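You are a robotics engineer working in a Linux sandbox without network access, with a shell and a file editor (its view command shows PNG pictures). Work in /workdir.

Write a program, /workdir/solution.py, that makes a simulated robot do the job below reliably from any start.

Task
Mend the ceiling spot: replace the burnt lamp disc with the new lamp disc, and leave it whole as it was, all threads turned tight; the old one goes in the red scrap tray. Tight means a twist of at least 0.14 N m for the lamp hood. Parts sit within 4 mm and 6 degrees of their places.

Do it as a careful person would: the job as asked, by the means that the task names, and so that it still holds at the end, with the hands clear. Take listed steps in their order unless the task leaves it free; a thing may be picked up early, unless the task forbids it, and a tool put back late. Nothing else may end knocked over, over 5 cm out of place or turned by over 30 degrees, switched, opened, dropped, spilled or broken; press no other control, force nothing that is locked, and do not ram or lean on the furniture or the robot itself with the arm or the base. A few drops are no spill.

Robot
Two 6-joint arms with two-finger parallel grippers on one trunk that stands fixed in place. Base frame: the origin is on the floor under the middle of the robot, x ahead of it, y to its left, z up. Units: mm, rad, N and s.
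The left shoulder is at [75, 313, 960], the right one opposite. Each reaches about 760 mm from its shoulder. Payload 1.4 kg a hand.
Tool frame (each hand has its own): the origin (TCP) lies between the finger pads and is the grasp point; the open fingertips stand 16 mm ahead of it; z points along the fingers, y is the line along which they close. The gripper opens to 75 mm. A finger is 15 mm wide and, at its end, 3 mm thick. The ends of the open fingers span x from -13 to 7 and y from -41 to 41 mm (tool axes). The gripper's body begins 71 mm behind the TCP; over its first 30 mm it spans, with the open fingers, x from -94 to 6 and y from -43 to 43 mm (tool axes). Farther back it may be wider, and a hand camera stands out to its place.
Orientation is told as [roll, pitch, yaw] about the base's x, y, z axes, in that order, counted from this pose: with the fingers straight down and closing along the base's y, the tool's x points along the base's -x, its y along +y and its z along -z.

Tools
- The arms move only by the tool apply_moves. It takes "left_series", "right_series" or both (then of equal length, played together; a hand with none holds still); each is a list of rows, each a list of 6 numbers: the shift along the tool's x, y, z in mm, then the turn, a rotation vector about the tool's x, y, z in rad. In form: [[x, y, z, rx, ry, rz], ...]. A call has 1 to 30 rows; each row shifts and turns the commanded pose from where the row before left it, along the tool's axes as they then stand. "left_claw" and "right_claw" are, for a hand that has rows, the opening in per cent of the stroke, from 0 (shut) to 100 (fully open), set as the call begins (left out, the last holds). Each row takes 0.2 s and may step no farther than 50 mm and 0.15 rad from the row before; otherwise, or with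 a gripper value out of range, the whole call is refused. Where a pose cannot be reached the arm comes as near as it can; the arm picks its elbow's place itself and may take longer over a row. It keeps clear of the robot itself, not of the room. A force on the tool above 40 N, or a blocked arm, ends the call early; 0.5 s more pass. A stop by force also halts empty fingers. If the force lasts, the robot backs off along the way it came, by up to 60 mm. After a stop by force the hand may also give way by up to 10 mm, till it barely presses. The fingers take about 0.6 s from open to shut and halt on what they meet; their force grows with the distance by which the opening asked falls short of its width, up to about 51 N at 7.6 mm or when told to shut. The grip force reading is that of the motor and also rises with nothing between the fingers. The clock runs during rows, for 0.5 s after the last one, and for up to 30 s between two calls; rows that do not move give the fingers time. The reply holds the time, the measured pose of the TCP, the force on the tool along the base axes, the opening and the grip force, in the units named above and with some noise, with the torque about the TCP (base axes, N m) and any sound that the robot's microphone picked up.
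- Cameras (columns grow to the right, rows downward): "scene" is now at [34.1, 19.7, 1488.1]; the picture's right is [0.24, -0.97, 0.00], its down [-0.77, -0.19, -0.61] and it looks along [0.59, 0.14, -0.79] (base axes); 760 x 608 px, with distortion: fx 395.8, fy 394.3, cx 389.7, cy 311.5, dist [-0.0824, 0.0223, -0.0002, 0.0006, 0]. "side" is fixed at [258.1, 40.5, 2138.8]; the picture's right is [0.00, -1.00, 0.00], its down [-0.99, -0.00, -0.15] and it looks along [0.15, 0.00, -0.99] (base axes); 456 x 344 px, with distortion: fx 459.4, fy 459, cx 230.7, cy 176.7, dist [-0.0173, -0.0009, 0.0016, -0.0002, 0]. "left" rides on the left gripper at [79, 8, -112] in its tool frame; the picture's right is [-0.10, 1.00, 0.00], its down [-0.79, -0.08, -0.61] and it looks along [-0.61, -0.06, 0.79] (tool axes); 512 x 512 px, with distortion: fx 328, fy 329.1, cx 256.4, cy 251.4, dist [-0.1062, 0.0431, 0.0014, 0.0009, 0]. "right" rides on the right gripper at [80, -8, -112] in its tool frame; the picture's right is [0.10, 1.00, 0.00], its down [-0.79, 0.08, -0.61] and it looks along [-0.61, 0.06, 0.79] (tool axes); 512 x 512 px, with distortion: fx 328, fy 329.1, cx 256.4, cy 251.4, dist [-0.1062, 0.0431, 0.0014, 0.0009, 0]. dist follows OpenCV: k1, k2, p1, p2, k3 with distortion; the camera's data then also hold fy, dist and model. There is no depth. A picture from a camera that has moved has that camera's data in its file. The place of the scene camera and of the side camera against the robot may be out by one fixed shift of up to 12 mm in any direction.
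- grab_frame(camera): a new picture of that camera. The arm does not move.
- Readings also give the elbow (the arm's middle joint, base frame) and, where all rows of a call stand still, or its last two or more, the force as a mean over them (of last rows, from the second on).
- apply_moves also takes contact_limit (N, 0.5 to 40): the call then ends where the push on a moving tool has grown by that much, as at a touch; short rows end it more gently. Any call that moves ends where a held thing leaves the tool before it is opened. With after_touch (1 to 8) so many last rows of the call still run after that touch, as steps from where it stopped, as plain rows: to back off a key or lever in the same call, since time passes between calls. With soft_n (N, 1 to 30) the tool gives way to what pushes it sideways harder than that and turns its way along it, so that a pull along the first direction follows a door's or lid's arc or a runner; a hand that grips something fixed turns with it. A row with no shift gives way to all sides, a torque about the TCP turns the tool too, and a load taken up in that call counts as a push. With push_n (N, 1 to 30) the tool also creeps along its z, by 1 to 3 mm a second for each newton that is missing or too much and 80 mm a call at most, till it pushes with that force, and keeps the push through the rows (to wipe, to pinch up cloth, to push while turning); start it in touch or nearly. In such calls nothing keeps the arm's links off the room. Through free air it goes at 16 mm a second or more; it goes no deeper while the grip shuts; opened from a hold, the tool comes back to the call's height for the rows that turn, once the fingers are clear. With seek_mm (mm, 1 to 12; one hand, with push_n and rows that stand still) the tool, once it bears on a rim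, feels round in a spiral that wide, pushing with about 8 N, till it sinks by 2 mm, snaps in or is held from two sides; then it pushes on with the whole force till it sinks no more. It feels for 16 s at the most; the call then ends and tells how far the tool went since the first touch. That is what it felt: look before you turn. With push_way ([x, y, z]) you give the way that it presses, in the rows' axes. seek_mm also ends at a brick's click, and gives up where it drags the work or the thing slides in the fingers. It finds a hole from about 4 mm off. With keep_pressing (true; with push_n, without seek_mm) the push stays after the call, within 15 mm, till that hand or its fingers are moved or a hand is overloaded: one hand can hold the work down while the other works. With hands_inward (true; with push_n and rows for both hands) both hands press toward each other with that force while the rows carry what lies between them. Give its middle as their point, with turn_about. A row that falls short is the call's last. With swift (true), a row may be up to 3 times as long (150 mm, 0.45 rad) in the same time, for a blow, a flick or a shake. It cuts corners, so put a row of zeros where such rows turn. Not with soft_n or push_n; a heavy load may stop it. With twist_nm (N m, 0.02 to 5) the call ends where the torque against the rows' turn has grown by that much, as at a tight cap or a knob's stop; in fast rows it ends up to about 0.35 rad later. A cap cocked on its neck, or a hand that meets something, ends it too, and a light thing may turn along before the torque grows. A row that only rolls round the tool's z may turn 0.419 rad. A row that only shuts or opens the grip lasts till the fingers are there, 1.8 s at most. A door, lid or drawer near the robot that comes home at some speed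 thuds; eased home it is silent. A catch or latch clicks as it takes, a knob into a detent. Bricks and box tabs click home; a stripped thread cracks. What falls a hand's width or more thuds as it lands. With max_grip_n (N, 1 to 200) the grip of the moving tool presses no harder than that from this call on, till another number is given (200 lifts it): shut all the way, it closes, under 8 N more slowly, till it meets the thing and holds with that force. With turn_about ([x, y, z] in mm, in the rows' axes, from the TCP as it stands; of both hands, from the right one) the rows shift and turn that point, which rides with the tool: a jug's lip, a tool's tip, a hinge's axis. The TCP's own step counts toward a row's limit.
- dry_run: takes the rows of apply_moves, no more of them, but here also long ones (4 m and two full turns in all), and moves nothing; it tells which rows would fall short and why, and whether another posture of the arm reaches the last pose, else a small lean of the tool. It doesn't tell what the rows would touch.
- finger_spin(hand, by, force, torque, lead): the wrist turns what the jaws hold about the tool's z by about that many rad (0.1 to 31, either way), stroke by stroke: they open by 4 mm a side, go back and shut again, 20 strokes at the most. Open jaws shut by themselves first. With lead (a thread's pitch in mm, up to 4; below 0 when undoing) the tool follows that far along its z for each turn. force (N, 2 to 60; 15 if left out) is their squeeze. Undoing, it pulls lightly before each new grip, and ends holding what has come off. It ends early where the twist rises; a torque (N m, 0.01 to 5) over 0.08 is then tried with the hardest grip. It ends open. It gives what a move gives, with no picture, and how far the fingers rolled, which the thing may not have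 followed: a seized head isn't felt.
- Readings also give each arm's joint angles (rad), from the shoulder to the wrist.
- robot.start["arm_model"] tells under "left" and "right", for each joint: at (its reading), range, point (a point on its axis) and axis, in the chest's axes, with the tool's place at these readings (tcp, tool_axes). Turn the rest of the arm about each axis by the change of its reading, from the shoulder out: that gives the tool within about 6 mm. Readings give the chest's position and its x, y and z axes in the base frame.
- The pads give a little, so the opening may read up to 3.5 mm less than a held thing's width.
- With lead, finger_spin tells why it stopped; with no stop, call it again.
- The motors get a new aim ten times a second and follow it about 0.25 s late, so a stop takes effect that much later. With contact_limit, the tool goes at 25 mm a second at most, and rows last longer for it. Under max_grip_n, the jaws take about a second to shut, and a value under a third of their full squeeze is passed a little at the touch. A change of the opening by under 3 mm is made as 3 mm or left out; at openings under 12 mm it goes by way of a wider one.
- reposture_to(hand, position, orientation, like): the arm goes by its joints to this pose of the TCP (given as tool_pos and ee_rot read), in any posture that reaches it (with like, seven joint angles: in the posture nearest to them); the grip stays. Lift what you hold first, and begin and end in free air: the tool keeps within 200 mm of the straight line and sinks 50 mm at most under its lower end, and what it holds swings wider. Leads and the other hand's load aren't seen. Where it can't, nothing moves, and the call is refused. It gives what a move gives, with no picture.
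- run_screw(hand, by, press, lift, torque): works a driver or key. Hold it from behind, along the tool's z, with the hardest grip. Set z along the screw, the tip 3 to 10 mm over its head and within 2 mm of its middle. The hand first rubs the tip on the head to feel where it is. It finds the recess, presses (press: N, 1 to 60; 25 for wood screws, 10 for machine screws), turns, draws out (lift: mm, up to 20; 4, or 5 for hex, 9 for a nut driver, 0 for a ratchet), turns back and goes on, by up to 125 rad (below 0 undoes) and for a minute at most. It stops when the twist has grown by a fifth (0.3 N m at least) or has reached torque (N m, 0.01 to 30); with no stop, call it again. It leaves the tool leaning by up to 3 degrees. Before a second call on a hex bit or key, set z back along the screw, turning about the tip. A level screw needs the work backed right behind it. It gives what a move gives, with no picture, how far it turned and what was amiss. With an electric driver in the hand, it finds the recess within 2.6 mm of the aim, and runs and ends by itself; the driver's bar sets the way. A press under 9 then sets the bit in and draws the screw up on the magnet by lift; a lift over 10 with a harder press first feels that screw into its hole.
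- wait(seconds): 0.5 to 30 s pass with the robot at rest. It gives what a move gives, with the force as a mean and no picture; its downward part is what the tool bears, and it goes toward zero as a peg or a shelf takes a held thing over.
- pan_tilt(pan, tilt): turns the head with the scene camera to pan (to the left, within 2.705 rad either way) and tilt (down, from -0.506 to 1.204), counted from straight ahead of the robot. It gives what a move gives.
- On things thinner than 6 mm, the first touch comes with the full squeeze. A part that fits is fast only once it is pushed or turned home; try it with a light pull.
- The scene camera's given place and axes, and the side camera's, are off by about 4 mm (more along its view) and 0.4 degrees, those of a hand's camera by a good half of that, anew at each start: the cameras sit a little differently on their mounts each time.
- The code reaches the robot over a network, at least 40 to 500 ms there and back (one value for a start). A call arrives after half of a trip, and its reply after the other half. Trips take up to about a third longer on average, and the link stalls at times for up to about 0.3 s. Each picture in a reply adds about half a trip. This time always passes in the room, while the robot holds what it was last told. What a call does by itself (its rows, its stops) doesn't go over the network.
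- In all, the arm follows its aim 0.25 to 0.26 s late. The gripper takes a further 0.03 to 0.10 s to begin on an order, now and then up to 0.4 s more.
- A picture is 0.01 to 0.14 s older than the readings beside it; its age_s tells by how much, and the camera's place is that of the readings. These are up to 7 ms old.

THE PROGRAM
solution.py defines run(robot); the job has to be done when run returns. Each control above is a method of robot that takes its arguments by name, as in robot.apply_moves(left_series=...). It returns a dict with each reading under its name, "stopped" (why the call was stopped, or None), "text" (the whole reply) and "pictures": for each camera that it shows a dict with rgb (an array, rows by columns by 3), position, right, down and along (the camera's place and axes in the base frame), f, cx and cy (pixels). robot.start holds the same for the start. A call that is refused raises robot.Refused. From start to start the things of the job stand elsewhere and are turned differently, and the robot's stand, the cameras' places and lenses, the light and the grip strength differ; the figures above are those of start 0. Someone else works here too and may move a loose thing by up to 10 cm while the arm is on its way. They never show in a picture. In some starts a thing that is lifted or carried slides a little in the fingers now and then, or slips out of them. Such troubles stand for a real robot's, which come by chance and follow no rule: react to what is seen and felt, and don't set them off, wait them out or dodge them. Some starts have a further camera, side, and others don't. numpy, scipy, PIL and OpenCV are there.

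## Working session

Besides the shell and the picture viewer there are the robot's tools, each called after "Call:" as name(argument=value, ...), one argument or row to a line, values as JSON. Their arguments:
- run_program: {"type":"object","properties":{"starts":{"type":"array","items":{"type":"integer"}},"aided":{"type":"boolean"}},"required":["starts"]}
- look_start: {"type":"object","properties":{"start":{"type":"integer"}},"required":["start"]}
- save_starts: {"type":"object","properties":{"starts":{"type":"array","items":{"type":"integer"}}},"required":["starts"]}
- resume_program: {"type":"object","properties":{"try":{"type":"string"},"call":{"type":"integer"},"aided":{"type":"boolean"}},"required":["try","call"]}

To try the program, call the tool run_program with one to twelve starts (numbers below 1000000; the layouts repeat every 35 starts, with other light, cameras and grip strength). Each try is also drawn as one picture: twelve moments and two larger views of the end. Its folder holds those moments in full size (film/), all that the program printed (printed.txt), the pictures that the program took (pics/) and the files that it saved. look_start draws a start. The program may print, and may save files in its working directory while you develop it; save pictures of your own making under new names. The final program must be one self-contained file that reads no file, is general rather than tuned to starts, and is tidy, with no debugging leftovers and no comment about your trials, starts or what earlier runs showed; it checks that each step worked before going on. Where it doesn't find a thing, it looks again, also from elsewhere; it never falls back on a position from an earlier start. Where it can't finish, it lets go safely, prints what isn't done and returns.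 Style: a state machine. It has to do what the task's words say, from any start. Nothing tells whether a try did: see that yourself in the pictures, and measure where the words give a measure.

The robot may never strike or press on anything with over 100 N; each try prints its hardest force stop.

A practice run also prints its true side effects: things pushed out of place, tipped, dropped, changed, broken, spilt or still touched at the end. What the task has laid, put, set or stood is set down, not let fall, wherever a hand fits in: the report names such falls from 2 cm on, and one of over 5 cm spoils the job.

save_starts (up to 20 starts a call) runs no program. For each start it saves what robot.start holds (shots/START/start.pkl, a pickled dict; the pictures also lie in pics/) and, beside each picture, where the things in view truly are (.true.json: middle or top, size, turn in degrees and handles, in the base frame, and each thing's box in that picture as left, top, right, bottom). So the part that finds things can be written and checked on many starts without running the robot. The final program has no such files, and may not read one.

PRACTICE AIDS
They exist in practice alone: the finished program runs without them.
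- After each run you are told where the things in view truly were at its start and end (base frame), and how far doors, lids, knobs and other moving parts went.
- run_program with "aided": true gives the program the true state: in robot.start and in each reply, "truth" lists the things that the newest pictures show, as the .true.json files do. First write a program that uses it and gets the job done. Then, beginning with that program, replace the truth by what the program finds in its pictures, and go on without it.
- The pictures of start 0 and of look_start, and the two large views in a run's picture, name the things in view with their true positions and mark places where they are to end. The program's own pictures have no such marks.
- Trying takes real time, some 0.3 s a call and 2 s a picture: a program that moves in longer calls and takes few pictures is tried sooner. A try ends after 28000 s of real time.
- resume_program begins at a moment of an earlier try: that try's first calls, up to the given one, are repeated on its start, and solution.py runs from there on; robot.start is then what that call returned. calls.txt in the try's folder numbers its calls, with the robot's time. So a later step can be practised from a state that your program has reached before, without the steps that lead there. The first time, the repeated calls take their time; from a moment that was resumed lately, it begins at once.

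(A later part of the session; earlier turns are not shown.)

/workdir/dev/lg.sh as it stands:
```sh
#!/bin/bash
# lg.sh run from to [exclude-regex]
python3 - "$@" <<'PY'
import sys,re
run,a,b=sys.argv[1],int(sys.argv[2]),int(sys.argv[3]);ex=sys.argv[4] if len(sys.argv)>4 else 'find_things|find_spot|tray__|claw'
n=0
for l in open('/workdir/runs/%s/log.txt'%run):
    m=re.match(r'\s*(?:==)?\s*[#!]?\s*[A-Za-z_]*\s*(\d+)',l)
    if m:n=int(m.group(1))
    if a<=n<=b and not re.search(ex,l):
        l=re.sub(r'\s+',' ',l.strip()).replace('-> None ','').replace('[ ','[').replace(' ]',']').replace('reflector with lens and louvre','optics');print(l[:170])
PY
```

```bash
cd /workdir; dev/lg.sh 028_start4 100 135; grep "^#" runs/028_start4/log.txt | cut -c1-130 | tail -12;  echo; dev/lg.sh 028_start30 190 218 'find_things|find_spot|tray__|claw|see_hold'
```

```text
glide 101 touch_down z-0.8 miss r-3.4 t-0.5 z2.8
touch_down 101 [-3.41 0.53 0.31] F[-1.6 1.1 3.5]
== survey 103 t=254
T 106 hood 496 167 776 y60 t0
== take_off 106 t=259
carry 106 (reflector base[461. 39. 806.] None) -> (0.63 left 0.26 -0.58 -0.07 table[412. 276. 742.])
find 108 see_base r22 B[461.2 40. 741.4] ax[-0.5 0.4] q0.69 d [0.6 0.7 -0.4]
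find 110 see_base r8 B[460.3 39.1 743.1] ax[-0.5 0.5] q0.69 d [-0.9 -0.8 1.4]
glide 111 approach z72.8 miss r0.3 t1.4 z0.0
find 112 see_base r8 B[460.3 39.1 743.3] ax[-0.5 0.5] q0.71 d [-0. -0.1 1.6]
T 114 reflector 452 39 816 y-67 t0 | frosted lens 453 38 831 y-67 t0 | louvre 453 38 841 y-67 t0
find 114 see_base r5 B[460.5 39.4 742.6] ax[-0.1 0.4] q0.73 d [0.2 0.4 0.9]
T 116 reflector 452 39 823 y-67 t1 | frosted lens 452 38 838 y-67 t1 | louvre 453 38 848 y-67 t1
find 116 see_hold r10 B[459.4 41.5 815.8] ax[0.7 -0.6] q0.84 d [-1.1 1.9 1.5]
see_hold 116 -> [4.47 0.2 19.24] [-26.03 -0.05 -96.55] gap 45.6
find 116 pick r8 B[461.3 38.9 743.1] ax[-0.4 0.9] q0.82 d [0.8 -0.5 -2.7]
! 118 apply_moves ['heard: thud']
T 119 new disc 378 173 749 y131 t0 | reflector 425 162 752 y-50 t0 | frosted lens 408 216 748 y-53 t0 | louvre 406 275 771 y-37 t0
find 119 see_hold r10 B[416.8 276.2 767.1] ax[-2.9 5.] q0.40 d [6.2 -1.2 2.5]
see_hold 119 TROUBLE the optics is not in the fingers as it should be
#119 Trouble in take_off: the optics is not in the fingers as it should be
== recover 119 t=284
== survey 121 t=291
T 124 louvre 247 391 987 y-8 t1
== put_aside 124 t=296
T 126 louvre 346 93 770 y-69 t1
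find 126 see_hold r10 B[360.3 92.3 764.9] ax[1.2 1.7] q0.38 d [8.6 -4.2 0.]
see_hold 126 TROUBLE the optics is not in the fingers as it should be
#126 Trouble in put_aside: the optics is not in the fingers as it should be
== recover 126 t=302
== survey 128 t=309
T 131 louvre 246 392 987 y-8 t1
== put_aside 131 t=315
T 133 louvre 272 179 770 y-91 t1
find 133 see_hold r10 B[278.6 183.7 759.3] ax[-0.2 -1.8] q0.43 d [0.9 0.6 -4.7]
see_hold 133 TROUBLE the optics is not in the fingers as it should be
#133 Trouble in put_aside: the optics is not in the fingers as it should be
== recover 133 t=322
== survey 135 t=328
#147 Trouble in put_aside: the reflector with lens and louvre is not in the fingers as it should be
#154 Trouble in put_aside: the reflector with lens and louvre is not in the fingers as it should be
#161 Trouble in put_aside: the reflector with lens and louvre is not in the fingers as it should be
#167 Trouble in put_aside: the left arm was stopped: stopped in row 10 (left hand): the held thing left the tool; the commanded po
#247 Trouble in put_on: the reflector with lens and louvre is not where it was
#254 Trouble in put_on: the left arm was stopped: out of reach
#261 Trouble in put_on: the left arm was stopped: out of reach
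#268 Trouble in put_on: the left arm was stopped: out of reach
#276 Trouble in put_on: the reflector with lens and louvre is not where it was
#284 Trouble in put_on: the reflector with lens and louvre is not where it was
#288 Not done: the reflector with lens and louvre is not in place; the hood is not in place; the hood is not tightened
#288 end clock 645 pics 88 cpu 31

T 190 reflector 515 -108 845 y-78 t1 | frosted lens 514 -109 859 y-78 t1 | louvre 514 -109 870 y-78 t1
find 190 see_base r22 B[516.8 -104.8 742.5] ax[-0.3 -0.2] q0.76 d [0.4 0.4 0.3]
T 192 reflector 511 -102 842 y-78 t1 | frosted lens 511 -102 856 y-78 t1 | louvre 510 -102 867 y-78 t1
find 192 see_base r6 B[516.6 -105.4 742.1] ax[-0.2 -0.4] q0.82 d [-0.2 -0.6 -0.]
glide 193 slip_on z85.1 miss r-1.3 t-1.8 z-2.2
T 194 reflector 513 -109 831 y-79 t1 | frosted lens 513 -109 846 y-79 t1 | louvre 513 -108 856 y-79 t1
find 194 see_base r6 B[516.2 -105. 742.6] ax[-0.1 -0.2] q0.80 d [-0.4 0.5 0.4]
glide 195 slip_on z77.1 miss r-1.2 t0.3 z-1.4
T 196 reflector 513 -109 825 y-79 t1 | frosted lens 513 -108 839 y-79 t1 | louvre 513 -108 850 y-79 t1
find 196 see_base r6 B[516.2 -105.1 742.5] ax[-0.1 -0.2] q0.82 d [-0. -0.2 0.4]
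glide 197 slip_on z65.0 miss r-0.5 t-0.4 z2.4
slip_on 197 (right (0 0)) -> True foot [-0.32 -0.67 65.31] F[-1.4 0. 3.4]
T 200 reflector 514 -110 816 y-79 t0 | frosted lens 514 -110 830 y-79 t0 | louvre 514 -109 841 y-79 t0
find 200 see_top r10 B[514. -106.5 809.5] ax[2.7 0.8] q0.75 d [-2.2 -1.4 3.3]
find 200 see_base r6 B[516.4 -105. 741.8] ax[0.1 0.] q0.82 d [0.3 0.2 -0.3]
measure_top 200 () -> (2.99 67.65 0.03)
#200 Trouble in put_on: the optics sits crooked
== recover 200 t=391
== survey 203 t=396
== take_off 206 t=400
carry 206 (reflector base[516. -105. 806.] None) -> (0.52 right 0.40 0.80 0.57 table[400. -84. 742.])
find 208 see_base r22 B[517. -105.8 742.1] ax[-0. -0.2] q0.64 d [0.5 -0.8 -0.]
find 208 see_top r10 B[516.7 -107.3 808.4] ax[0.8 0.1] q0.73 d [-0.3 -1.5 2.2]
find 210 see_base r8 B[516.5 -105.5 742.7] ax[-0.1 -0.] q0.67 d [-0.5 0.2 0.5]
find 210 see_top r10 B[516.6 -106.5 807.6] ax[-0.2 -0.9] q0.69 d [0.1 -0.9 1.4]
glide 211 approach z73.3 miss r0.4 t-0.3 z0.1
find 212 see_base r8 B[516.8 -105.5 742.9] ax[0. -0.1] q0.65 d [0.2 0.1 0.8]
find 212 see_top r10 B[516.8 -106.5 807.8] ax[-0.1 -1.] q0.69 d [0.1 -1. 1.6]
T 214 frosted lens 514 -110 831 y-79 t0
find 214 see_base r5 B[516.4 -105.3 742.5] ax[-0. -0.] q0.69 d [-0.3 0.2 0.4]
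find 214 see_top r10 B[516.5 -106.6 807.6] ax[-0.3 -0.6] q0.65 d [0. -1.3 1.4]
T 216 reflector 512 -110 822 y-79 t0 | frosted lens 513 -110 837 y-79 t0 | louvre 513 -109 847 y-79 t0
find 216 pick r8 B[516.8 -105.5 741.9] ax[-0.4 -0.4] q0.88 d [0.4 -0.2 -4.3]
```

```bash
cd /workdir/dev; ls -la; wc -l p*.py devtools.py; cat build.sh; cat lg.sh
```

```text
total 584
drwxr-xr-x 3 agent agent   4096 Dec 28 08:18 .
drwxr-xr-x 8 agent agent   4096 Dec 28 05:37 ..
-rw-r--r-- 1 agent agent    950 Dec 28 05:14 a1.py
-rw-r--r-- 1 agent agent    478 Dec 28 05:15 a2.py
-rw-r--r-- 1 agent agent    984 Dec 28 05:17 a3.py
-rw-r--r-- 1 agent agent   1778 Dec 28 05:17 a4.py
-rwxr-xr-x 1 agent agent    280 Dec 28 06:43 build.sh
-rw-r--r-- 1 agent agent   5801 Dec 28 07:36 devtools.py
-rw-r--r-- 1 agent agent    900 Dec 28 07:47 e1.py
-rw-r--r-- 1 agent agent    590 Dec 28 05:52 e10.py
-rw-r--r-- 1 agent agent   1929 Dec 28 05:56 e11.py
-rw-r--r-- 1 agent agent   2540 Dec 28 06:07 e12.py
-rw-r--r-- 1 agent agent   1443 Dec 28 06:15 e13.py
-rw-r--r-- 1 agent agent    380 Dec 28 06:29 e14.py
-rw-r--r-- 1 agent agent    604 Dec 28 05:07 e2.py
-rw-r--r-- 1 agent agent    801 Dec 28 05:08 e3.py
-rw-r--r-- 1 agent agent   1953 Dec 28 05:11 e4.py
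-rw-r--r-- 1 agent agent   1305 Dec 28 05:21 e5.py
-rw-r--r-- 1 agent agent   1035 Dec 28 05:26 e6.py
-rw-r--r-- 1 agent agent    826 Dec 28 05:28 e7.py
-rw-r--r-- 1 agent agent   1455 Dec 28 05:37 e8.py
-rw-r--r-- 1 agent agent   1488 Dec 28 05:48 e9.py
-rw-r--r-- 1 agent agent 314844 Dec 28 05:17 fits.pkl
-rwxr-xr-x 1 agent agent    559 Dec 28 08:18 lg.sh
-rw-r--r-- 1 agent agent   3868 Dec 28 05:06 lib0.py
-rw-r--r-- 1 agent agent    559 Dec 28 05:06 mont.py
-rwxr-xr-x 1 agent agent    205 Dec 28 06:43 off.sh
drwxr-xr-x 3 agent agent   4096 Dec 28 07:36 old
-rw-r--r-- 1 agent agent   3390 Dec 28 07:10 p1_geom.py
-rw-r--r-- 1 agent agent  13466 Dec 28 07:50 p2_vision.py
-rw-r--r-- 1 agent agent   2138 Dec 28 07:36 p2b_hand.py
-rw-r--r-- 1 agent agent   1867 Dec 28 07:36 p2c_parts.py
-rw-r--r-- 1 agent agent  11616 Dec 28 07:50 p3_arm.py
-rw-r--r-- 1 agent agent   4566 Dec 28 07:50 p4_room.py
-rw-r--r-- 1 agent agent   8916 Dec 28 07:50 p5_plan.py
-rw-r--r-- 1 agent agent  27255 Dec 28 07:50 p6_job.py
-rw-r--r-- 1 agent agent    668 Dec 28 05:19 t1.py
-rw-r--r-- 1 agent agent   1537 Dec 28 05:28 t2.py
-rw-r--r-- 1 agent agent   2117 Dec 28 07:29 t20.py
-rw-r--r-- 1 agent agent   1119 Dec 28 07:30 t21.py
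-rw-r--r-- 1 agent agent   1174 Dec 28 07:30 t22.py
-rw-r--r-- 1 agent agent    574 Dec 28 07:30 t23.py
-rw-r--r-- 1 agent agent    341 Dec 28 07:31 t24.py
-rw-r--r-- 1 agent agent   3119 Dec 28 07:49 t25.py
-rw-r--r-- 1 agent agent   1584 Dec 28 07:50 t26.py
-rw-r--r-- 1 agent agent   1023 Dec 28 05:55 t3.py
-rw-r--r-- 1 agent agent   1492 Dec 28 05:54 t4.py
-rw-r--r-- 1 agent agent    677 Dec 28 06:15 t5.py
-rw-r--r-- 1 agent agent   1211 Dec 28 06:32 t6.py
-rw-r--r-- 1 agent agent    984 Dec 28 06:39 t7.py
-rw-r--r-- 1 agent agent    446 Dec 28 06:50 t8.py
-rw-r--r-- 1 agent agent   8194 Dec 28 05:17 vis0.py
-rw-r--r-- 1 agent agent   3869 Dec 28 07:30 vt.py
  107 p1_geom.py
  245 p2_vision.py
   50 p2b_hand.py
   39 p2c_parts.py
  246 p3_arm.py
   86 p4_room.py
  170 p5_plan.py
  577 p6_job.py
  102 devtools.py
 1622 total
#!/bin/bash
# build.sh [final]
cd /workdir/dev; P="p1_geom.py p2_vision.py p2b_hand.py p2c_parts.py p3_arm.py p4_room.py p5_plan.py p6_job.py"
if [ "$1" = final ]; then cat $P > ../solution.py; else cat $P devtools.py $1 > ../solution.py; fi; python3 -m py_compile ../solution.py
#!/bin/bash
# lg.sh run from to [exclude-regex]
python3 - "$@" <<'PY'
import sys,re
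run,a,b=sys.argv[1],int(sys.argv[2]),int(sys.argv[3]);ex=sys.argv[4] if len(sys.argv)>4 else 'find_things|find_spot|tray__|claw'
n=0
for l in open('/workdir/runs/%s/log.txt'%run):
    m=re.match(r'\s*(?:==)?\s*[#!]?\s*[A-Za-z_]*\s*(\d+)',l)
    if m:n=int(m.group(1))
    if a<=n<=b and not re.search(ex,l):
        l=re.sub(r'\s+',' ',l.strip()).replace('-> None ','').replace('[ ','[').replace(' ]',']').replace('reflector with lens and louvre','optics');print(l[:170])
PY
```

```bash
cd /workdir/dev; cat p1_geom.py p2_vision.py
```

```text
import itertools
from collections import namedtuple

import cv2
import numpy as np
from scipy.spatial import ConvexHull

# ---------------------------------------------------------------- geometry

EX, EY, UP = np.eye(3)
DOWN = np.diag([-1.0, 1.0, -1.0])


def unit(v):
    return v / np.maximum(np.linalg.norm(v, axis=-1, keepdims=True), 1e-12)


def rot(v):
    return cv2.Rodrigues(np.array(v, float))[0]


def rotvec(R):
    sine = np.array([R[2, 1] - R[1, 2], R[0, 2] - R[2, 0], R[1, 0] - R[0, 1]]) / 2
    return unit(sine) * np.arctan2(np.linalg.norm(sine), (np.trace(R) - 1) / 2)


def turn_onto(a, b):
    """The smallest turn that takes direction a to direction b, as a rotation vector."""
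    c = np.cross(a, b)
    return unit(c) * np.arctan2(np.linalg.norm(c), a @ b)


def attitude(yaw, lean):
    """Tool axes for a hand that faces yaw, with its fingers leaning forward by lean."""
    return rot(UP * yaw) @ rot(-EY * lean) @ DOWN


def facing(R):
    return float(np.arctan2(-R[0, 1], R[1, 1]))


def heading(yaw):
    return np.array([np.cos(yaw), np.sin(yaw), 0.0])


def level(v):
    return np.array([v[0], v[1], 0.0])


def span(a, b):
    return float(np.hypot(a[0] - b[0], a[1] - b[1]))


def at_height(p, z):
    return np.array([p[0], p[1], z], float)


def grid(centre, half_x, half_y, step):
    x, y = np.meshgrid(np.arange(-half_x, half_x + 1, step), np.arange(-half_y, half_y + 1, step), indexing="ij")
    return centre + np.dstack([x, y, 0 * x])


# ---------------------------------------------------------------- kinematics

SHOULDER = {"left": np.array([60.0, 300.0, 960.0]), "right": np.array([60.0, -300.0, 960.0])}
JOINT_AXES = np.array([UP, EY, EY, EY, EX, UP])
LINKS = np.array([[20, 0, 0], [0, 0, 264], [-60, 0, 245], [0, 0, 74], [0, 0, 0], [44, 0, 166.3]])
JOINT_LOW = np.array([-1.9, -1.0, 0.62, -1.45, -1.2, -1.95])
JOINT_HIGH = np.array([1.9, 1.95, 2.9, 1.47, 1.2, 1.95])


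def chain(side, q):
    """Points on the six joint axes and the TCP, the axes, and the tool's orientation."""
    points, axes, R = [SHOULDER[side]], [], np.eye(3)
    for angle, axis, link in zip(q, JOINT_AXES, LINKS):
        axes.append(R @ axis)
        R = R @ rot(axis * angle)
        points.append(points[-1] + R @ link)
    return np.array(points), np.array(axes), R


def forward(side, q):
    points, _, R = chain(side, q)
    return points[-1], R


def jacobian(side, q):
    points, axes, _ = chain(side, q)
    return np.vstack([np.cross(axes, points[-1] - points[:-1]).T, axes.T])


def inverse(side, p, R):
    """Joint angles (elbow up) for a tool pose; out of reach gives a straight elbow."""
    wrist = p - R @ LINKS[5] - SHOULDER[side]
    swing = np.arctan2(wrist[1], wrist[0])
    M = rot(-UP * swing) @ R
    pitch = np.arctan2(M[0, 2], M[2, 2]) % (2 * np.pi)
    out = np.hypot(wrist[0], wrist[1]) - LINKS[0, 0] - LINKS[3, 2] * np.sin(pitch)
    up = wrist[2] - LINKS[3, 2] * np.cos(pitch)
    upper, fore = np.linalg.norm(LINKS[1:3], axis=1)
    bend = np.arccos(np.clip((out**2 + up**2 - upper**2 - fore**2) / (2 * upper * fore), -1, 1))
    lift = np.arctan2(out, up) - np.arctan2(fore * np.sin(bend), upper + fore * np.cos(bend))
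    elbow = bend + np.arctan2(-LINKS[2, 0], LINKS[2, 2])
    return np.array([swing, lift, elbow, pitch - lift - elbow,
                     -np.arcsin(np.clip(M[1, 2], -1, 1)), np.arctan2(M[1, 0], M[1, 1])])


# ---------------------------------------------------------------- edge fitting

class Shape:
    """A round body, in mm from its foot.

    rims: (radius, height, contrast, side); contrast 1 is bright inside, -1 dark inside, 0 either.
    walls: (radius, low, high) cylinders whose silhouette shows.
    solids: (radius, low, high) cylinders that hide what is behind them.
    """

    def __init__(self, rims=(), walls=(), solids=()):
        self.rims, self.walls, self.solids = list(rims), list(walls), list(solids)

    def raised(self, dz):
        return Shape([(r, h + dz, c, s) for r, h, c, s in self.rims],
                     [(r, a + dz, b + dz) for r, a, b in self.walls],
                     [(r, a + dz, b + dz) for r, a, b in self.solids])

    def __add__(self, other):
        return Shape(self.rims + other.rims, self.walls + other.walls, self.solids + other.solids)


class Body:
    """A shape at a place; a fit adds its quality (0 to 1) and its covariance."""

    def __init__(self, shape, foot, axis=UP, quality=0.0, cov=None):
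        self.shape, self.foot, self.axis = shape, np.array(foot, float), np.array(axis, float)
        self.quality, self.cov = quality, cov

    def axes(self):
        across = unit(np.cross(self.axis, EX if abs(self.axis[0]) < 0.9 else EY))
        return np.array([across, np.cross(self.axis, across), self.axis])

    def point(self, height):
        return self.foot + height * self.axis

    def moved(self, shift):
        return Body(self.shape, self.foot + shift, self.axis)

    def hides(self, points, eye, grow=0.0):
        B = self.axes()
        X = (points - self.foot) @ B.T
        d = (eye - points) @ B.T
        rise = np.where(np.abs(d[:, 2]) < 1e-6, 1e-6, d[:, 2])
        nearest = -(X[:, :2] * d[:, :2]).sum(1) / np.maximum((d[:, :2] ** 2).sum(1), 1e-9)
        hidden = np.zeros(len(X), bool)
        for r, low, high in self.shape.solids:
            a, b = (low - grow - X[:, 2]) / rise, (high + grow - X[:, 2]) / rise
            t0, t1 = np.maximum(np.minimum(a, b), 0), np.minimum(np.maximum(a, b), 1)
            t = np.clip(nearest, t0, t1)[:, None]
            hidden |= (t1 > t0) & (np.linalg.norm(X[:, :2] + t * d[:, :2], axis=1) < r + grow)
        return hidden


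class View:
    """One picture with its camera, and the means to find bodies in it by their edges."""

    def __init__(self, picture):
        self.rgb = np.asarray(picture["rgb"])
        self.eye = np.array(picture["position"], float)
        u, _, vt = np.linalg.svd(np.array([picture[k] for k in ("right", "down", "along")], float))
        self.axes = u @ vt
        self.focal = np.array([picture["f"], picture.get("fy", picture["f"])])
        self.centre = np.array([picture["cx"], picture["cy"]])
        self.dist = np.array(picture.get("dist", np.zeros(5)), float)
        image = self.rgb.astype(np.float32)
        tones = np.dstack([image @ np.float32([0.1, 0.35, 0.55]), 1.5 * (image[..., 0] - image[..., 2])])
        self.light = cv2.GaussianBlur(tones[..., 0], (0, 0), 2.5) + 14
        sharp = cv2.GaussianBlur(tones, (0, 0), 0.8) - 0.8 * cv2.GaussianBlur(tones, (0, 0), 3.0)
        self.slopes = np.dstack([cv2.Sobel(sharp, cv2.CV_32F, 1, 0), cv2.Sobel(sharp, cv2.CV_32F, 0, 1)]) / 8
        self.colour = np.log(cv2.GaussianBlur(image, (0, 0), 1.0) + 8)
        self.free = np.zeros(image.shape[:2], np.uint8)
        self.free[3:-3, 3:-3] = 1
        self.blockers, self.wood = [], None

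    def pixel(self, points):
        Y = (points - self.eye) @ self.axes.T
        depth = np.maximum(Y[..., 2], 1e-3)
        x, y = np.clip(Y[..., 0] / depth, -9, 9), np.clip(Y[..., 1] / depth, -9, 9)
        r = np.minimum(x * x + y * y, 2.5)
        k1, k2, p1, p2, k3 = self.dist
        gain = 1 + r * (k1 + r * (k2 + r * k3))
        return np.stack([x * gain + 2 * p1 * x * y + p2 * (r + 2 * x * x),
                         y * gain + p1 * (r + 2 * y * y) + 2 * p2 * x * y], -1) * self.focal + self.centre

    def ray(self, pixel):
        K = np.array([[self.focal[0], 0, self.centre[0]], [0, self.focal[1], self.centre[1]], [0, 0, 1]])
        x, y = cv2.undistortPoints(np.array(pixel, float).reshape(1, 1, 2), K, self.dist).ravel()
        return unit(np.array([x, y, 1.0]) @ self.axes)

    @staticmethod
    def sample(image, pixels, how=cv2.INTER_LINEAR):
        flat = pixels.reshape(-1, 2).astype(np.float32)
        width = min(len(flat), 4096)
        grid = np.vstack([flat, np.zeros((-len(flat) % width, 2), np.float32)]).reshape(-1, width, 2)
        values = cv2.remap(image, grid, None, how).reshape((-1,) + image.shape[2:])
        return values[:len(flat)].reshape(pixels.shape[:-1] + image.shape[2:])

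    def sees(self, pixels):
        return self.sample(self.free, pixels, cv2.INTER_NEAREST) > 0

    def shows(self, points):
        """Which points lie in the picture with nothing known in front of them."""
        flat = points.reshape(-1, 3)
        seen = self.sees(self.pixel(flat))
        for blocker in self.blockers:
            seen &= ~blocker.hides(flat, self.eye, 4.0)
        return seen.reshape(points.shape[:-1])

    def tint(self, points):
        """Brightness, redness and warmth at the points, on a log scale."""
        red, green, blue = np.moveaxis(self.sample(self.colour, self.pixel(points)), -1, 0)
        return np.stack([green, red - green, red - blue], -1)

    def ring(self, body, radius, height):
        """The points that show of a circle round the body's axis."""
        turn = np.linspace(0, 2 * np.pi, 36, endpoint=False)
        points = body.point(height) + radius * np.c_[np.cos(turn), np.sin(turn)] @ body.axes()[:2]
        return points[self.shows(points) & ~body.hides(points, self.eye)]

    def usual_tint(self, points):
        return np.median(self.tint(points), 0) if len(points) > 8 else np.full(3, np.nan)

    def table_tint(self, body):
        """The tint of the table round a body that stands on it."""
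        points = np.vstack([self.ring(body, radius, 0) for radius in (60, 75, 90, 105)])
        return self.usual_tint(points[points[:, 0] < body.foot[0] + 40])

    def is_wood(self, points):
        light, red, warm = np.moveaxis(self.tint(points) - self.wood, -1, 0)
        return (light > -0.8) & (light < 0.5) & (red > -0.09) & (red < 0.16) & (warm > -0.14) & (warm < 0.26)

    def edge(self, pixels, normals, contrast, how=cv2.INTER_LINEAR):
        g = self.sample(self.slopes, pixels, how)
        tone = g[..., 0] * normals[..., 0] + g[..., 2] * normals[..., 1]
        hue = g[..., 1] * normals[..., 0] + g[..., 3] * normals[..., 1]
        fall = np.where(contrast == 0, np.abs(tone), -contrast * tone)
        return np.hypot(np.maximum(fall, 0), hue * (fall > -0.3 * np.abs(hue)))

    def outline(self, body, spacing=3.0):
        """The body's visible edges: points, pixels, outward normals in the picture, contrast, number."""
        B = body.axes()
        eye = B @ (self.eye - body.foot)
        azimuth, off_axis = np.arctan2(eye[1], eye[0]), np.hypot(eye[0], eye[1])
        density = self.focal[0] / np.linalg.norm(eye) / spacing
        rows = []
        for k, (r, h, contrast, side) in enumerate(body.shape.rims):
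            turn = np.linspace(0, 2 * np.pi, int(np.clip(2 * np.pi * r * density, 20, 110)), endpoint=False)
            if side != "all":
                turn = turn[(np.cos(turn) * off_axis > r) == (side == "near")]
            c, s, one = np.cos(turn + azimuth), np.sin(turn + azimuth), np.ones(len(turn))
            rows.append(np.c_[r * c, r * s, h * one, -s, c, 0 * one, contrast * one, k * one])
        for k, (r, low, high) in enumerate(body.shape.walls, len(rows)):
            n = int(np.clip((high - low) * density * off_axis / np.linalg.norm(eye), 2, 40))
            for side in (-1, 1) if off_axis > 1.15 * r else ():
                x, y, _ = r * heading(azimuth + side * np.arccos(r / off_axis))
                rows.append([[x, y, z, 0, 0, side, 0, k] for z in np.linspace(low, high, n)])
        rows = np.vstack(rows)
        points = body.foot + rows[:, :3] @ B
        hidden = body.hides(points, self.eye)
        for blocker in self.blockers:
            hidden |= blocker.hides(points, self.eye, 2.0)
        points, rows = points[~hidden], rows[~hidden]
        pixels = self.pixel(points)
        along = unit(self.pixel(points + 0.1 * rows[:, 3:6] @ B) - pixels)
        return points, pixels, np.c_[-along[:, 1], along[:, 0]], rows[:, 6], rows[:, 7]

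    def sweep(self, body, reach):
        """Slides the outline over the picture, up to reach mm; gives the best score and place."""
        points, pixels, normals, contrast, _ = self.outline(body, 5.0)
        if len(points) < 8:
            return 0.0, body
        middle = points.mean(0)
        distance = np.linalg.norm(middle - self.eye)
        steps = np.ceil(min(reach * self.focal[0] / distance, 75) / 1.5)
        grid = np.arange(-steps, steps + 1) * 1.5
        shifts = np.stack(np.meshgrid(grid, grid), -1).reshape(-1, 1, 2)
        trial = pixels + shifts
        e = self.edge(trial, normals, contrast) / np.maximum(self.sample(self.light, trial), 14)
        score = np.where(self.sees(trial), e / (e + 0.05), 0.2).mean(1)
        best = score.argmax()
        place = self.eye + self.ray(self.pixel(middle) + shifts[best, 0]) * distance
        return float(score[best]), body.moved(place - middle)

    def offsets(self, points, pixels, normals, contrast, width):
        """For each outline point: the way to the picture's edge, its weight, and pixels per mm."""
        t = np.arange(-width - 1, width + 1.01, 0.5)
        line = pixels[:, None] + t[:, None] * normals[:, None]
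        along = np.c_[-normals[:, 1], normals[:, 0]][:, None]
        e = sum(self.edge(line + k * along, normals[:, None], contrast[:, None], cv2.INTER_CUBIC)
                for k in (-1, 0, 1)) / 3 / self.sample(self.light, pixels)[:, None]
        mid = e[:, 1:-1]
        merit = mid / (mid + 0.04) * ((mid >= e[:, :-2]) & (mid > e[:, 2:])) * np.exp(-0.5 * (t[1:-1] / width) ** 2)
        i, k = np.arange(len(e)), merit.argmax(1) + 1
        before, peak, after = e[i, k - 1], e[i, k], e[i, k + 1]
        way = t[k] + 0.25 * np.clip((before - after) / np.minimum(before - 2 * peak + after, -1e-9), -1, 1)
        weight = np.where(merit.max(1) > 0, peak**2 / (peak**2 + 0.025**2), 0)
        gain = np.stack([((self.pixel(points + 0.1 * b) - pixels) * normals).sum(1) * 10 for b in np.eye(3)], 1)
        return way, weight, gain

    def refine(self, start, prior, spread, widths=(5, 3, 2, 1.5, 1.5)):
        """Fits place and tilt to the edges; spread (across, height, tilt) ties it to the prior."""
        body = Body(start.shape, start.foot, start.axis)
        tie = np.diag(np.array(spread, float)[[0, 0, 1, 2, 2, 2]] ** -2)
        for width in widths:
            points, pixels, normals, contrast, _ = self.outline(body)
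            seen = self.sees(pixels) if len(points) else np.zeros(0, bool)
            if seen.sum() < 12:
                return Body(start.shape, start.foot, start.axis)
            way, weight, gain = self.offsets(points[seen], pixels[seen], normals[seen], contrast[seen], width)
            lever = np.cross(points[seen] - body.foot, gain)
            J = np.c_[gain, lever - np.outer(lever @ body.axis, body.axis)]
            pull = tie @ np.r_[prior.foot - body.foot, turn_onto(body.axis, prior.axis)]
            step = np.zeros(6)
            for scale in (width, width / 2, width / 3, max(width / 4, 0.4)):
                w = weight / (1 + ((way - J @ step) / scale) ** 2) ** 2 / 1.5**2
                information = J.T @ (J * w[:, None]) + tie
                step = np.linalg.solve(information, J.T @ (w * way) + pull)
            body = Body(body.shape, body.foot + step[:3], rot(step[3:]) @ body.axis)
        body.quality = float((weight * (np.abs(way - J @ step) < 0.9)).sum() / max(seen.sum(), 0.5 * len(seen)))
        body.cov = np.linalg.inv(information)
        return body

    def find(self, guess, reach, spread):
        """The best fit of a body within about reach mm of a guess."""
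        depth = unit(guess.foot - self.eye)
        nearer = [d for d in (0, -1, 1, -2, 2) if abs(d) * 8 <= reach]
        starts = sorted((self.sweep(guess.moved(depth * d * 8), reach) for d in nearer), key=lambda s: -s[0])
        return max((self.refine(start, guess, spread) for _, start in starts[:2]), key=lambda b: b.quality)

    def search(self, shape, centre, reach, fits=lambda view, body: True):
        """The best fit of an upright body on the level of centre and within reach of it, or None."""
        tile = abs(self.eye[2] - centre[2]) / 10 + 12
        tiles = grid(centre, reach // tile * tile, reach // tile * tile, tile).reshape(-1, 3)
        tiles = tiles[self.sees(self.pixel(tiles)) & (np.linalg.norm(tiles - centre, axis=1) < reach + tile / 2)]
        guesses = []
        for _, body in sorted((self.sweep(Body(shape, foot), 0.55 * tile) for foot in tiles), key=lambda s: -s[0]):
            sight = body.point(shape.solids[-1][2] / 2) - self.eye
            guess = body.moved(sight * (centre[2] - body.foot[2]) / sight[2])
            if len(guesses) < 8 and fits(self, guess):
                guesses.append(guess)
        found = [self.find(guess, 7, (8, 3, 0.01)) for guess in guesses]
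        return max((body for body in found if fits(self, body)), key=lambda b: b.quality, default=None)
```

```bash
cd /workdir/dev; cat p2b_hand.py p2c_parts.py p3_arm.py
```

```text
class Blocks:
    """Convex solids, given by their faces in a frame, that hide things from a camera."""

    def __init__(self, solids, p=np.zeros(3), R=np.eye(3)):
        self.solids, self.p, self.R = solids, p, R

    def hides(self, points, eye, grow=0.0):
        X, d = (points - self.p) @ self.R, (eye - points) @ self.R
        hidden = np.zeros(len(X), bool)
        for faces in self.solids:
            rate = d @ faces[:, :3].T
            t = (grow - faces[:, 3] - X @ faces[:, :3].T) / np.where(np.abs(rate) < 1e-9, 1e-9, rate)
            hidden |= np.where(rate < 0, t, 0).max(1).clip(0) < np.where(rate < 0, 1, t).min(1).clip(max=1)
        return hidden


# ---------------------------------------------------------------- the robot's own shape

OPEN = 75.0
CAMERA = np.array([79.0, 0.0, -112.0])
PLATE_CORNER = np.array([174.0, 412.0, 852.0])
PLATE = Blocks([ConvexHull(list(itertools.product((-200, 162), (-400, 400), (846, 850)))).equations])
PALM = ConvexHull(list(itertools.product((-94, 11), (-70, 70), (-60, -101)))).equations
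FINGER = ConvexHull([[7, 0, 16], [7, 3, 16], [-9, 0, 15], [-9, 3, 15], [4, 10, -8], [10, 23, -51],
                     [8, 0, -71], [8, 27, -71], [-76, 0, -71], [-76, 27, -71]]).equations


def hand_blocks(p, R, gap):
    finger = FINGER - np.outer(FINGER[:, 1], [0, 0, 0, gap / 2])
    return Blocks([finger, finger * [1, -1, 1, 1], PALM], p, R)


def hand_balls(gap):
    """Balls (x, y, z, radius; tool frame) that cover the fingers, palm, camera and wrist."""
    half = [[-1, gap / 2 + 1, 9, 7], [-8, gap / 2 + 3, -14, 11], [-6, gap / 2 + 9, -42, 15],
            [-42, gap / 2 + 9, -52, 15], [-10, 50, -85, 20], [-75, 50, -85, 22]]
    middle = [[*CAMERA, 21], [40, 0, -125, 20], [-44, 0, -120, 45], [-44, 0, -166, 42], [-44, 0, -230, 42]]
    return np.vstack([half, np.array(half) * [1, -1, 1, 1], middle])


def pad_tip(lean):
    """The lowest part of the finger pads, in the tool's frame."""
    return np.array([np.interp(lean, (-0.6, 0, 0.6), (-6, -1, 4)), 0, 15.5])


def grip_pose(point, yaw, lean):
    R = attitude(yaw, lean)
    return point - R @ pad_tip(lean), R


# ---------------------------------------------------------------- the lamp's parts

FLANGE = Shape([(45.15, 7.6, 1, "all"), (44.9, -0.2, 0, "near"), (29, 35.6, 0, "near")],
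               solids=[(44.3, 0.5, 7), (28, 8, 38.5)])
NECK = Shape([(29, 39, 0, "all")], solids=[(24.5, 38, 50.8)])
PIN = Shape([(25, 51.2, 0, "all"), (5.4, 57.3, 0, "far"), (5.7, 52.3, 0, "near")], solids=[(4.5, 51, 56.5)])
DISC = Shape([(23.3, 12, 0, "all"), (15.05, 18, 0, "all"), (23.1, -0.2, 0, "near")],
             [(23.3, 1, 11)], [(22.6, 0.5, 11.5), (14.5, 11.5, 17.5)])
OPTICS = Shape([(23.3, 44.7, -1, "far")] + [(23.3, h, 0, "near") for h in (44.7, 34.9, 24.3, 0)],
               [(23.3, 35, 44)], [(22.8, 0.5, 44.2)])
HOOD = Shape([(28.1, 73, 0, "all"), (20.8, 73.1, -1, "all"), (20.8, 69.5, 0, "far"), (29, -0.1, 0, "near")],
             [(29.1, 3, 70)], [(27.8, 0.5, 68.5)])
TRAY = Shape(solids=[(72, 0, 22)])
TRAY_SIZE, TRAY_FLOOR = np.array([120.0, 90.0]), 4.0
HOOD_TIGHT, HOOD_LOOSE, THREAD = 40.5, 45.0, 3 * 2 * np.pi
TABLE_GUESS = 740.0
HOVER = 22.0


class Part:
    """A loose piece of the lamp.

    grip: where the fingertips take it, over its own foot.
    seat: where its foot belongs, over the base's foot.
    entry: the height of its foot at which it begins to slip over what is under it.
    stops: heights between these two at which its place is checked on the way down.
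    body: where it was last seen on the table.
    """

    def __init__(self, name, shape, width, height, grip, seat, entry, stops=()):
        self.name, self.shape, self.width, self.height = name, shape, width, height
        self.grip, self.seat, self.entry, self.stops = grip, seat, entry, stops
        self.body = None

    def headroom(self):
        """How far the hand has to rise from its grip to be well clear of the part."""
        return self.height - self.grip + HOVER


# ---------------------------------------------------------------- arm control

DEAD_BAND = np.array([5.0, 22.0, 14.0, 14.0, 11.0, 11.0]) / 1000
DRIFT = np.r_[[0.06] * 3, [0.00025] * 3, 0.005 * DEAD_BAND]
LEAST_STEP = np.array([1.0, 1.0, 1.0, 2.0, 2.0, 4.0]) / 1000
PLAY = np.array([3.2, 1.8, 0.7, 0.7, 2.0, 1.7]) / 1000
STIFFNESS = np.array([80.0, 80.0, 80.0, 10.0, 10.0, 10.0]) * 1000


class Trouble(Exception):
    """A step did not work out; the state machine decides what comes next."""


def eased(poses):
    """The poses after the first, with the last step split so that the arm slows down before it stops."""
    (p, R), (end_p, end_R) = poses[-2:]
    turn = rotvec(end_R @ R.T)
    shares = (0.55, 0.85) if np.linalg.norm(end_p - p) > 6 or np.linalg.norm(turn) > 0.03 else ()
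    return poses[1:-1] + [(p + k * (end_p - p), rot(k * turn) @ R) for k in shares] + poses[-1:]


class Calibration:
    """Kalman filter for what lies between the motors' readings and the true hand and camera.

    State: joint offsets, joint flex under the hand's weight, the camera's shift and turn on
    its mount, and the foot of the upright thing that serves as the target.
    """

    def __init__(self, side):
        self.side = side
        self.x = np.zeros(21)
        self.x[9:11] = 0.008, 0.005
        sigma = [0.012] * 3 + [0.035] * 3 + [0, 0.001, 0.002, 0.008, 0.008, 0] + [2.0] * 3 + [0.003] * 3 + [0] * 3
        self.P = np.diag(np.square(sigma))

    def weight_torque(self, q):
        points, axes, R = chain(self.side, q)
        return (np.cross(points[5] + 50 * R[:, 2] - points[:-1], -0.012 * UP) * axes).sum(1)

    def joint_error(self, q):
        return self.x[:6] + self.x[6:12] * self.weight_torque(q)

    def set_target(self, foot, across, height):
        self.x[18:] = foot
        self.P[18:], self.P[:, 18:] = 0, 0
        self.P[18:, 18:] = np.diag(np.square([across, across, height]))

    def sensitivity(self, q, eye, point):
        """How a thing that the camera sees at point shifts and turns with the state."""
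        points, axes, R = chain(self.side, q)
        joints = np.vstack([np.cross(axes, point - points[:-1]).T, axes.T])
        mount = np.block([[R, np.cross(R.T, point - eye).T], [np.zeros((3, 3)), R]])
        return np.hstack([joints, joints * self.weight_torque(q), mount, -np.eye(6, 3)])

    def update(self, H, residual, noise, gate=40.0):
        S = H @ self.P @ H.T + noise
        if residual @ np.linalg.solve(S, residual) > gate:
            return False
        gain = np.linalg.solve(S, H @ self.P).T
        self.x = self.x + gain @ residual
        self.P = self.P - gain @ S @ gain.T
        return True

    def observe(self, q, eye, body):
        residual = np.r_[self.x[18:] - body.foot, turn_onto(body.axis, UP)[:2]]
        noise = body.cov[:5, :5] + np.diag(np.square([0.5, 0.5, 0.5, 0.0015, 0.0015]))
        return self.update(self.sensitivity(q, eye, body.foot)[:5], residual, noise)


class Hold:
    """A part in the fingers: its foot and axis in the tool's frame."""

    def __init__(self, part, body, p, R):
        self.part, self.foot, self.axis = part, R.T @ (body.foot - p), R.T @ body.axis

    def body(self, p, R):
        return Body(self.part.shape, p + R @ self.foot, R @ self.axis)

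    def pose(self, foot, R):
        """The tool pose, turned about as R, that stands the part upright at foot."""
        R = rot(turn_onto(R @ self.axis, UP)) @ R
        return foot - R @ self.foot, R

    def lean(self):
        return float(np.arctan2(-self.axis[0], -self.axis[2]))

    def balls(self):
        across = Body(self.part.shape, self.foot, self.axis).axes()[:2] * (self.part.width / 2 - 6)
        rim = [self.foot + 6 * self.axis + heading(a)[:2] @ across for a in np.arange(6) * np.pi / 3]
        return np.c_[rim, np.full(6, 7.0)]


class Arm:
    """One arm, driven joint by joint so that friction and play can be allowed for.

    Poses given to it and taken from it are true ones, by its calibration.
    """

    def __init__(self, robot, side):
        self.robot, self.side = robot, side
        self.cal, self.calibrated, self.hold, self.wood = Calibration(side), False, None, None
        self.band, self.shift = DEAD_BAND.copy(), np.zeros(3)
        self.way, self.slack, self.load = np.zeros(6), np.zeros(6), np.zeros(6)
        self.doubt = np.diag(np.r_[[1.5] * 3, [0.004] * 3, 0.25 * DEAD_BAND] ** 2)
        self.read(robot.start)
        self.aim = self.motors.copy()

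    def read(self, reply):
        roll, pitch, yaw = reply[self.side + "_ee_rot"]
        self.read_R = rot(UP * yaw) @ rot(EY * pitch) @ rot(EX * roll) @ DOWN
        self.read_p = np.array(reply[self.side + "_tool_pos"], float)
        self.motors = inverse(self.side, self.read_p, self.read_R)
        self.gap = reply[self.side + "_finger_gap"]
        self.force = np.array(reply.get(self.side + "_mean force", reply[self.side + "_ft_force"]))
        self.torque = np.array(reply[self.side + "_ft_torque"])

    def joints(self):
        return self.motors + self.slack + self.cal.joint_error(self.motors)

    def pose(self):
        p, R = forward(self.side, self.joints())
        return p + self.shift, R

    def margin(self, p, R):
        """How far (rad) a pose stays inside the joints' usable range."""
        q = inverse(self.side, p - self.shift, R)
        return float(min((q - JOINT_LOW).min(), (JOINT_HIGH - q).min()))

    def stretch(self, p, R):
        """How far (rad) the elbow is straighter than is good for small moves."""
        return max(0.0, 1.25 - inverse(self.side, p - self.shift, R)[2])

    def bearing(self, point):
        d = point - SHOULDER[self.side]
        return float(np.arctan2(d[1], d[0]))

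    def place(self, point):
        p, R = self.pose()
        return p + R @ point

    def held(self):
        return self.hold.body(*self.pose())

    def balls(self):
        return np.vstack([hand_balls(self.gap)] + ([self.hold.balls()] if self.hold else []))

    def look(self):
        view = View(self.robot.grab_frame(camera=self.side)["pictures"][self.side])
        p, R = self.pose()
        view.eye = p + R @ (self.read_R.T @ (view.eye - self.read_p) + self.cal.x[12:15])
        view.axes = view.axes @ (R @ rot(self.cal.x[15:18]) @ self.read_R.T).T
        view.blockers.append(hand_blocks(p, R, self.gap))
        view.wood = self.wood
        return view

    def send(self, aims, **options):
        """Plays joint aims as rows. Gives the reason if the robot did not carry them out."""
        rows, (p, R) = [], forward(self.side, self.aim)
        for start, end in zip([self.aim] + aims, aims):
            goal_p, goal_R = forward(self.side, end)
            n = int(max(np.linalg.norm(goal_p - p) / 46, np.linalg.norm(rotvec(R.T @ goal_R)) / 0.14)) + 1
            for k in range(1, n + 1):
                next_p, next_R = forward(self.side, start + (end - start) * k / n)
                rows.append(np.r_[R.T @ (next_p - p), rotvec(R.T @ next_R)].tolist())
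                p, R = next_p, next_R
        self.aim = aims[-1]
        for part in np.array_split(rows, -(-len(rows) // 30)):
            reply = self.robot.apply_moves(**{self.side + "_series": part.tolist()}, **options)
            self.read(reply)
            if reply["stopped"] or "out of reach" in reply["text"]:
                self.aim, self.way, self.load = self.motors.copy(), np.zeros(6), np.zeros(6)
                self.doubt += np.diag(100 * DRIFT**2)
                return reply["stopped"] or "out of reach"
        return None

    def follow(self, poses, press=0.0, touching=False):
        """Leads the hand through poses, pressing down (N). Each joint is aimed ahead by its friction and play."""
        before, lag = self.motors, self.aim - self.motors - self.load
        motors, slack, way, run, aims = before, self.slack, self.way, np.zeros(6), []
        for p, R in poses:
            q = inverse(self.side, p - self.shift, R)
            if (q < JOINT_LOW - 0.09).any() or (q > JOINT_HIGH + 0.06).any():
                raise Trouble("a pose is out of the %s arm's reach" % self.side)
            step = q - self.cal.joint_error(q) - motors - slack
            moving = np.abs(step) > LEAST_STEP
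            run = np.where(moving & (np.sign(step) != way), 0, run) + moving * np.abs(step)
            way = np.where(moving, np.sign(step), way)
            motors = np.where(moving, motors + slack + step + PLAY * way, motors)
            slack = np.where(moving, -PLAY * way, slack)
            lag = np.where(moving, way * self.band, lag)
            load = -press * jacobian(self.side, q)[2] / STIFFNESS
            aims.append(motors + lag + load)
        self.way, self.load = way, load
        stopped = self.send(aims + aims[-1:])
        self.slack = np.where(run > 0.02, slack, np.clip(self.slack + before - self.motors, -PLAY, PLAY))
        if stopped:
            raise Trouble("the %s arm was stopped: %s" % (self.side, stopped))
        self.doubt += np.diag(DRIFT**2 * (1 + 2 * press + 20 * min(np.abs(self.motors - before).max(), 1.0)))
        if not press and not touching:
            self.learn_friction(run > 0.5 * self.band + 0.002, aims[-1] - aims[max(-len(aims), -2)])

    def learn_friction(self, ran, speed):
        """Kalman step, by the joints that ran, for where the commanded pose truly lies and how far they trail it."""
        to_joints = np.linalg.inv(jacobian(self.side, self.motors))
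        scatter = 1.5**2 * to_joints[:, :3] @ to_joints[:, :3].T + np.diag((0.35 * DEAD_BAND) ** 2 + (0.1 * speed) ** 2)
        H = np.c_[to_joints, np.diag(self.way)][ran]
        gain = self.doubt @ H.T @ np.linalg.inv(H @ self.doubt @ H.T + scatter[np.ix_(ran, ran)])
        change = gain @ (self.aim - self.motors - self.way * self.band)[ran]
        self.aim = self.aim - to_joints @ change[:6]
        self.band = np.clip(self.band + change[6:], 0.4 * DEAD_BAND, 2 * DEAD_BAND)
        self.doubt = self.doubt - gain @ H @ self.doubt

    def route(self, waypoints, step, turn):
        poses, (p, R) = [], self.pose()
        for goal_p, goal_R in waypoints:
            w = rotvec(goal_R @ R.T)
            n = int(max(np.linalg.norm(goal_p - p) / step, np.linalg.norm(w) / turn)) + 1
            poses += [(p + (goal_p - p) * k / n, rot(w * k / n) @ R) for k in range(1, n + 1)]
            p, R = goal_p, goal_R
        return poses

    def move(self, *waypoints, step=28.0, turn=0.1, touching=False):
        self.follow(eased([self.pose()] + self.route(waypoints, step, turn)), touching=touching)

    def rise(self, height, step=12.0):
        p, R = self.pose()
        self.move((p + height * UP, R), step=step)

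    def glide(self, point, goal, touching=False):
        """Lowers a point of the tool's frame to a goal, sideways first. The hand turns with the arm's swing,
        so that the joints which would only make tiny steps stay still."""
        p, R = self.pose()
        now = p + R @ point
        R = rot(UP * (self.bearing(goal) - self.bearing(now))) @ R
        early = at_height(goal, now[2] + (goal[2] - now[2]) * 0.4)
        step = max(3.0, (now[2] - goal[2]) / 4)
        self.follow(self.route([(early - R @ point, R), (goal - R @ point, R)], step, 0.1), touching=touching)

    def claw(self, opening):
        before = self.motors
        stopped = self.send([self.aim], **{self.side + "_claw": min(100.0, 100 * opening / OPEN)})
        self.slack = np.clip(self.slack + before - self.motors, -PLAY, PLAY)
        if stopped:
            raise Trouble("the %s arm was stopped: %s" % (self.side, stopped))
```

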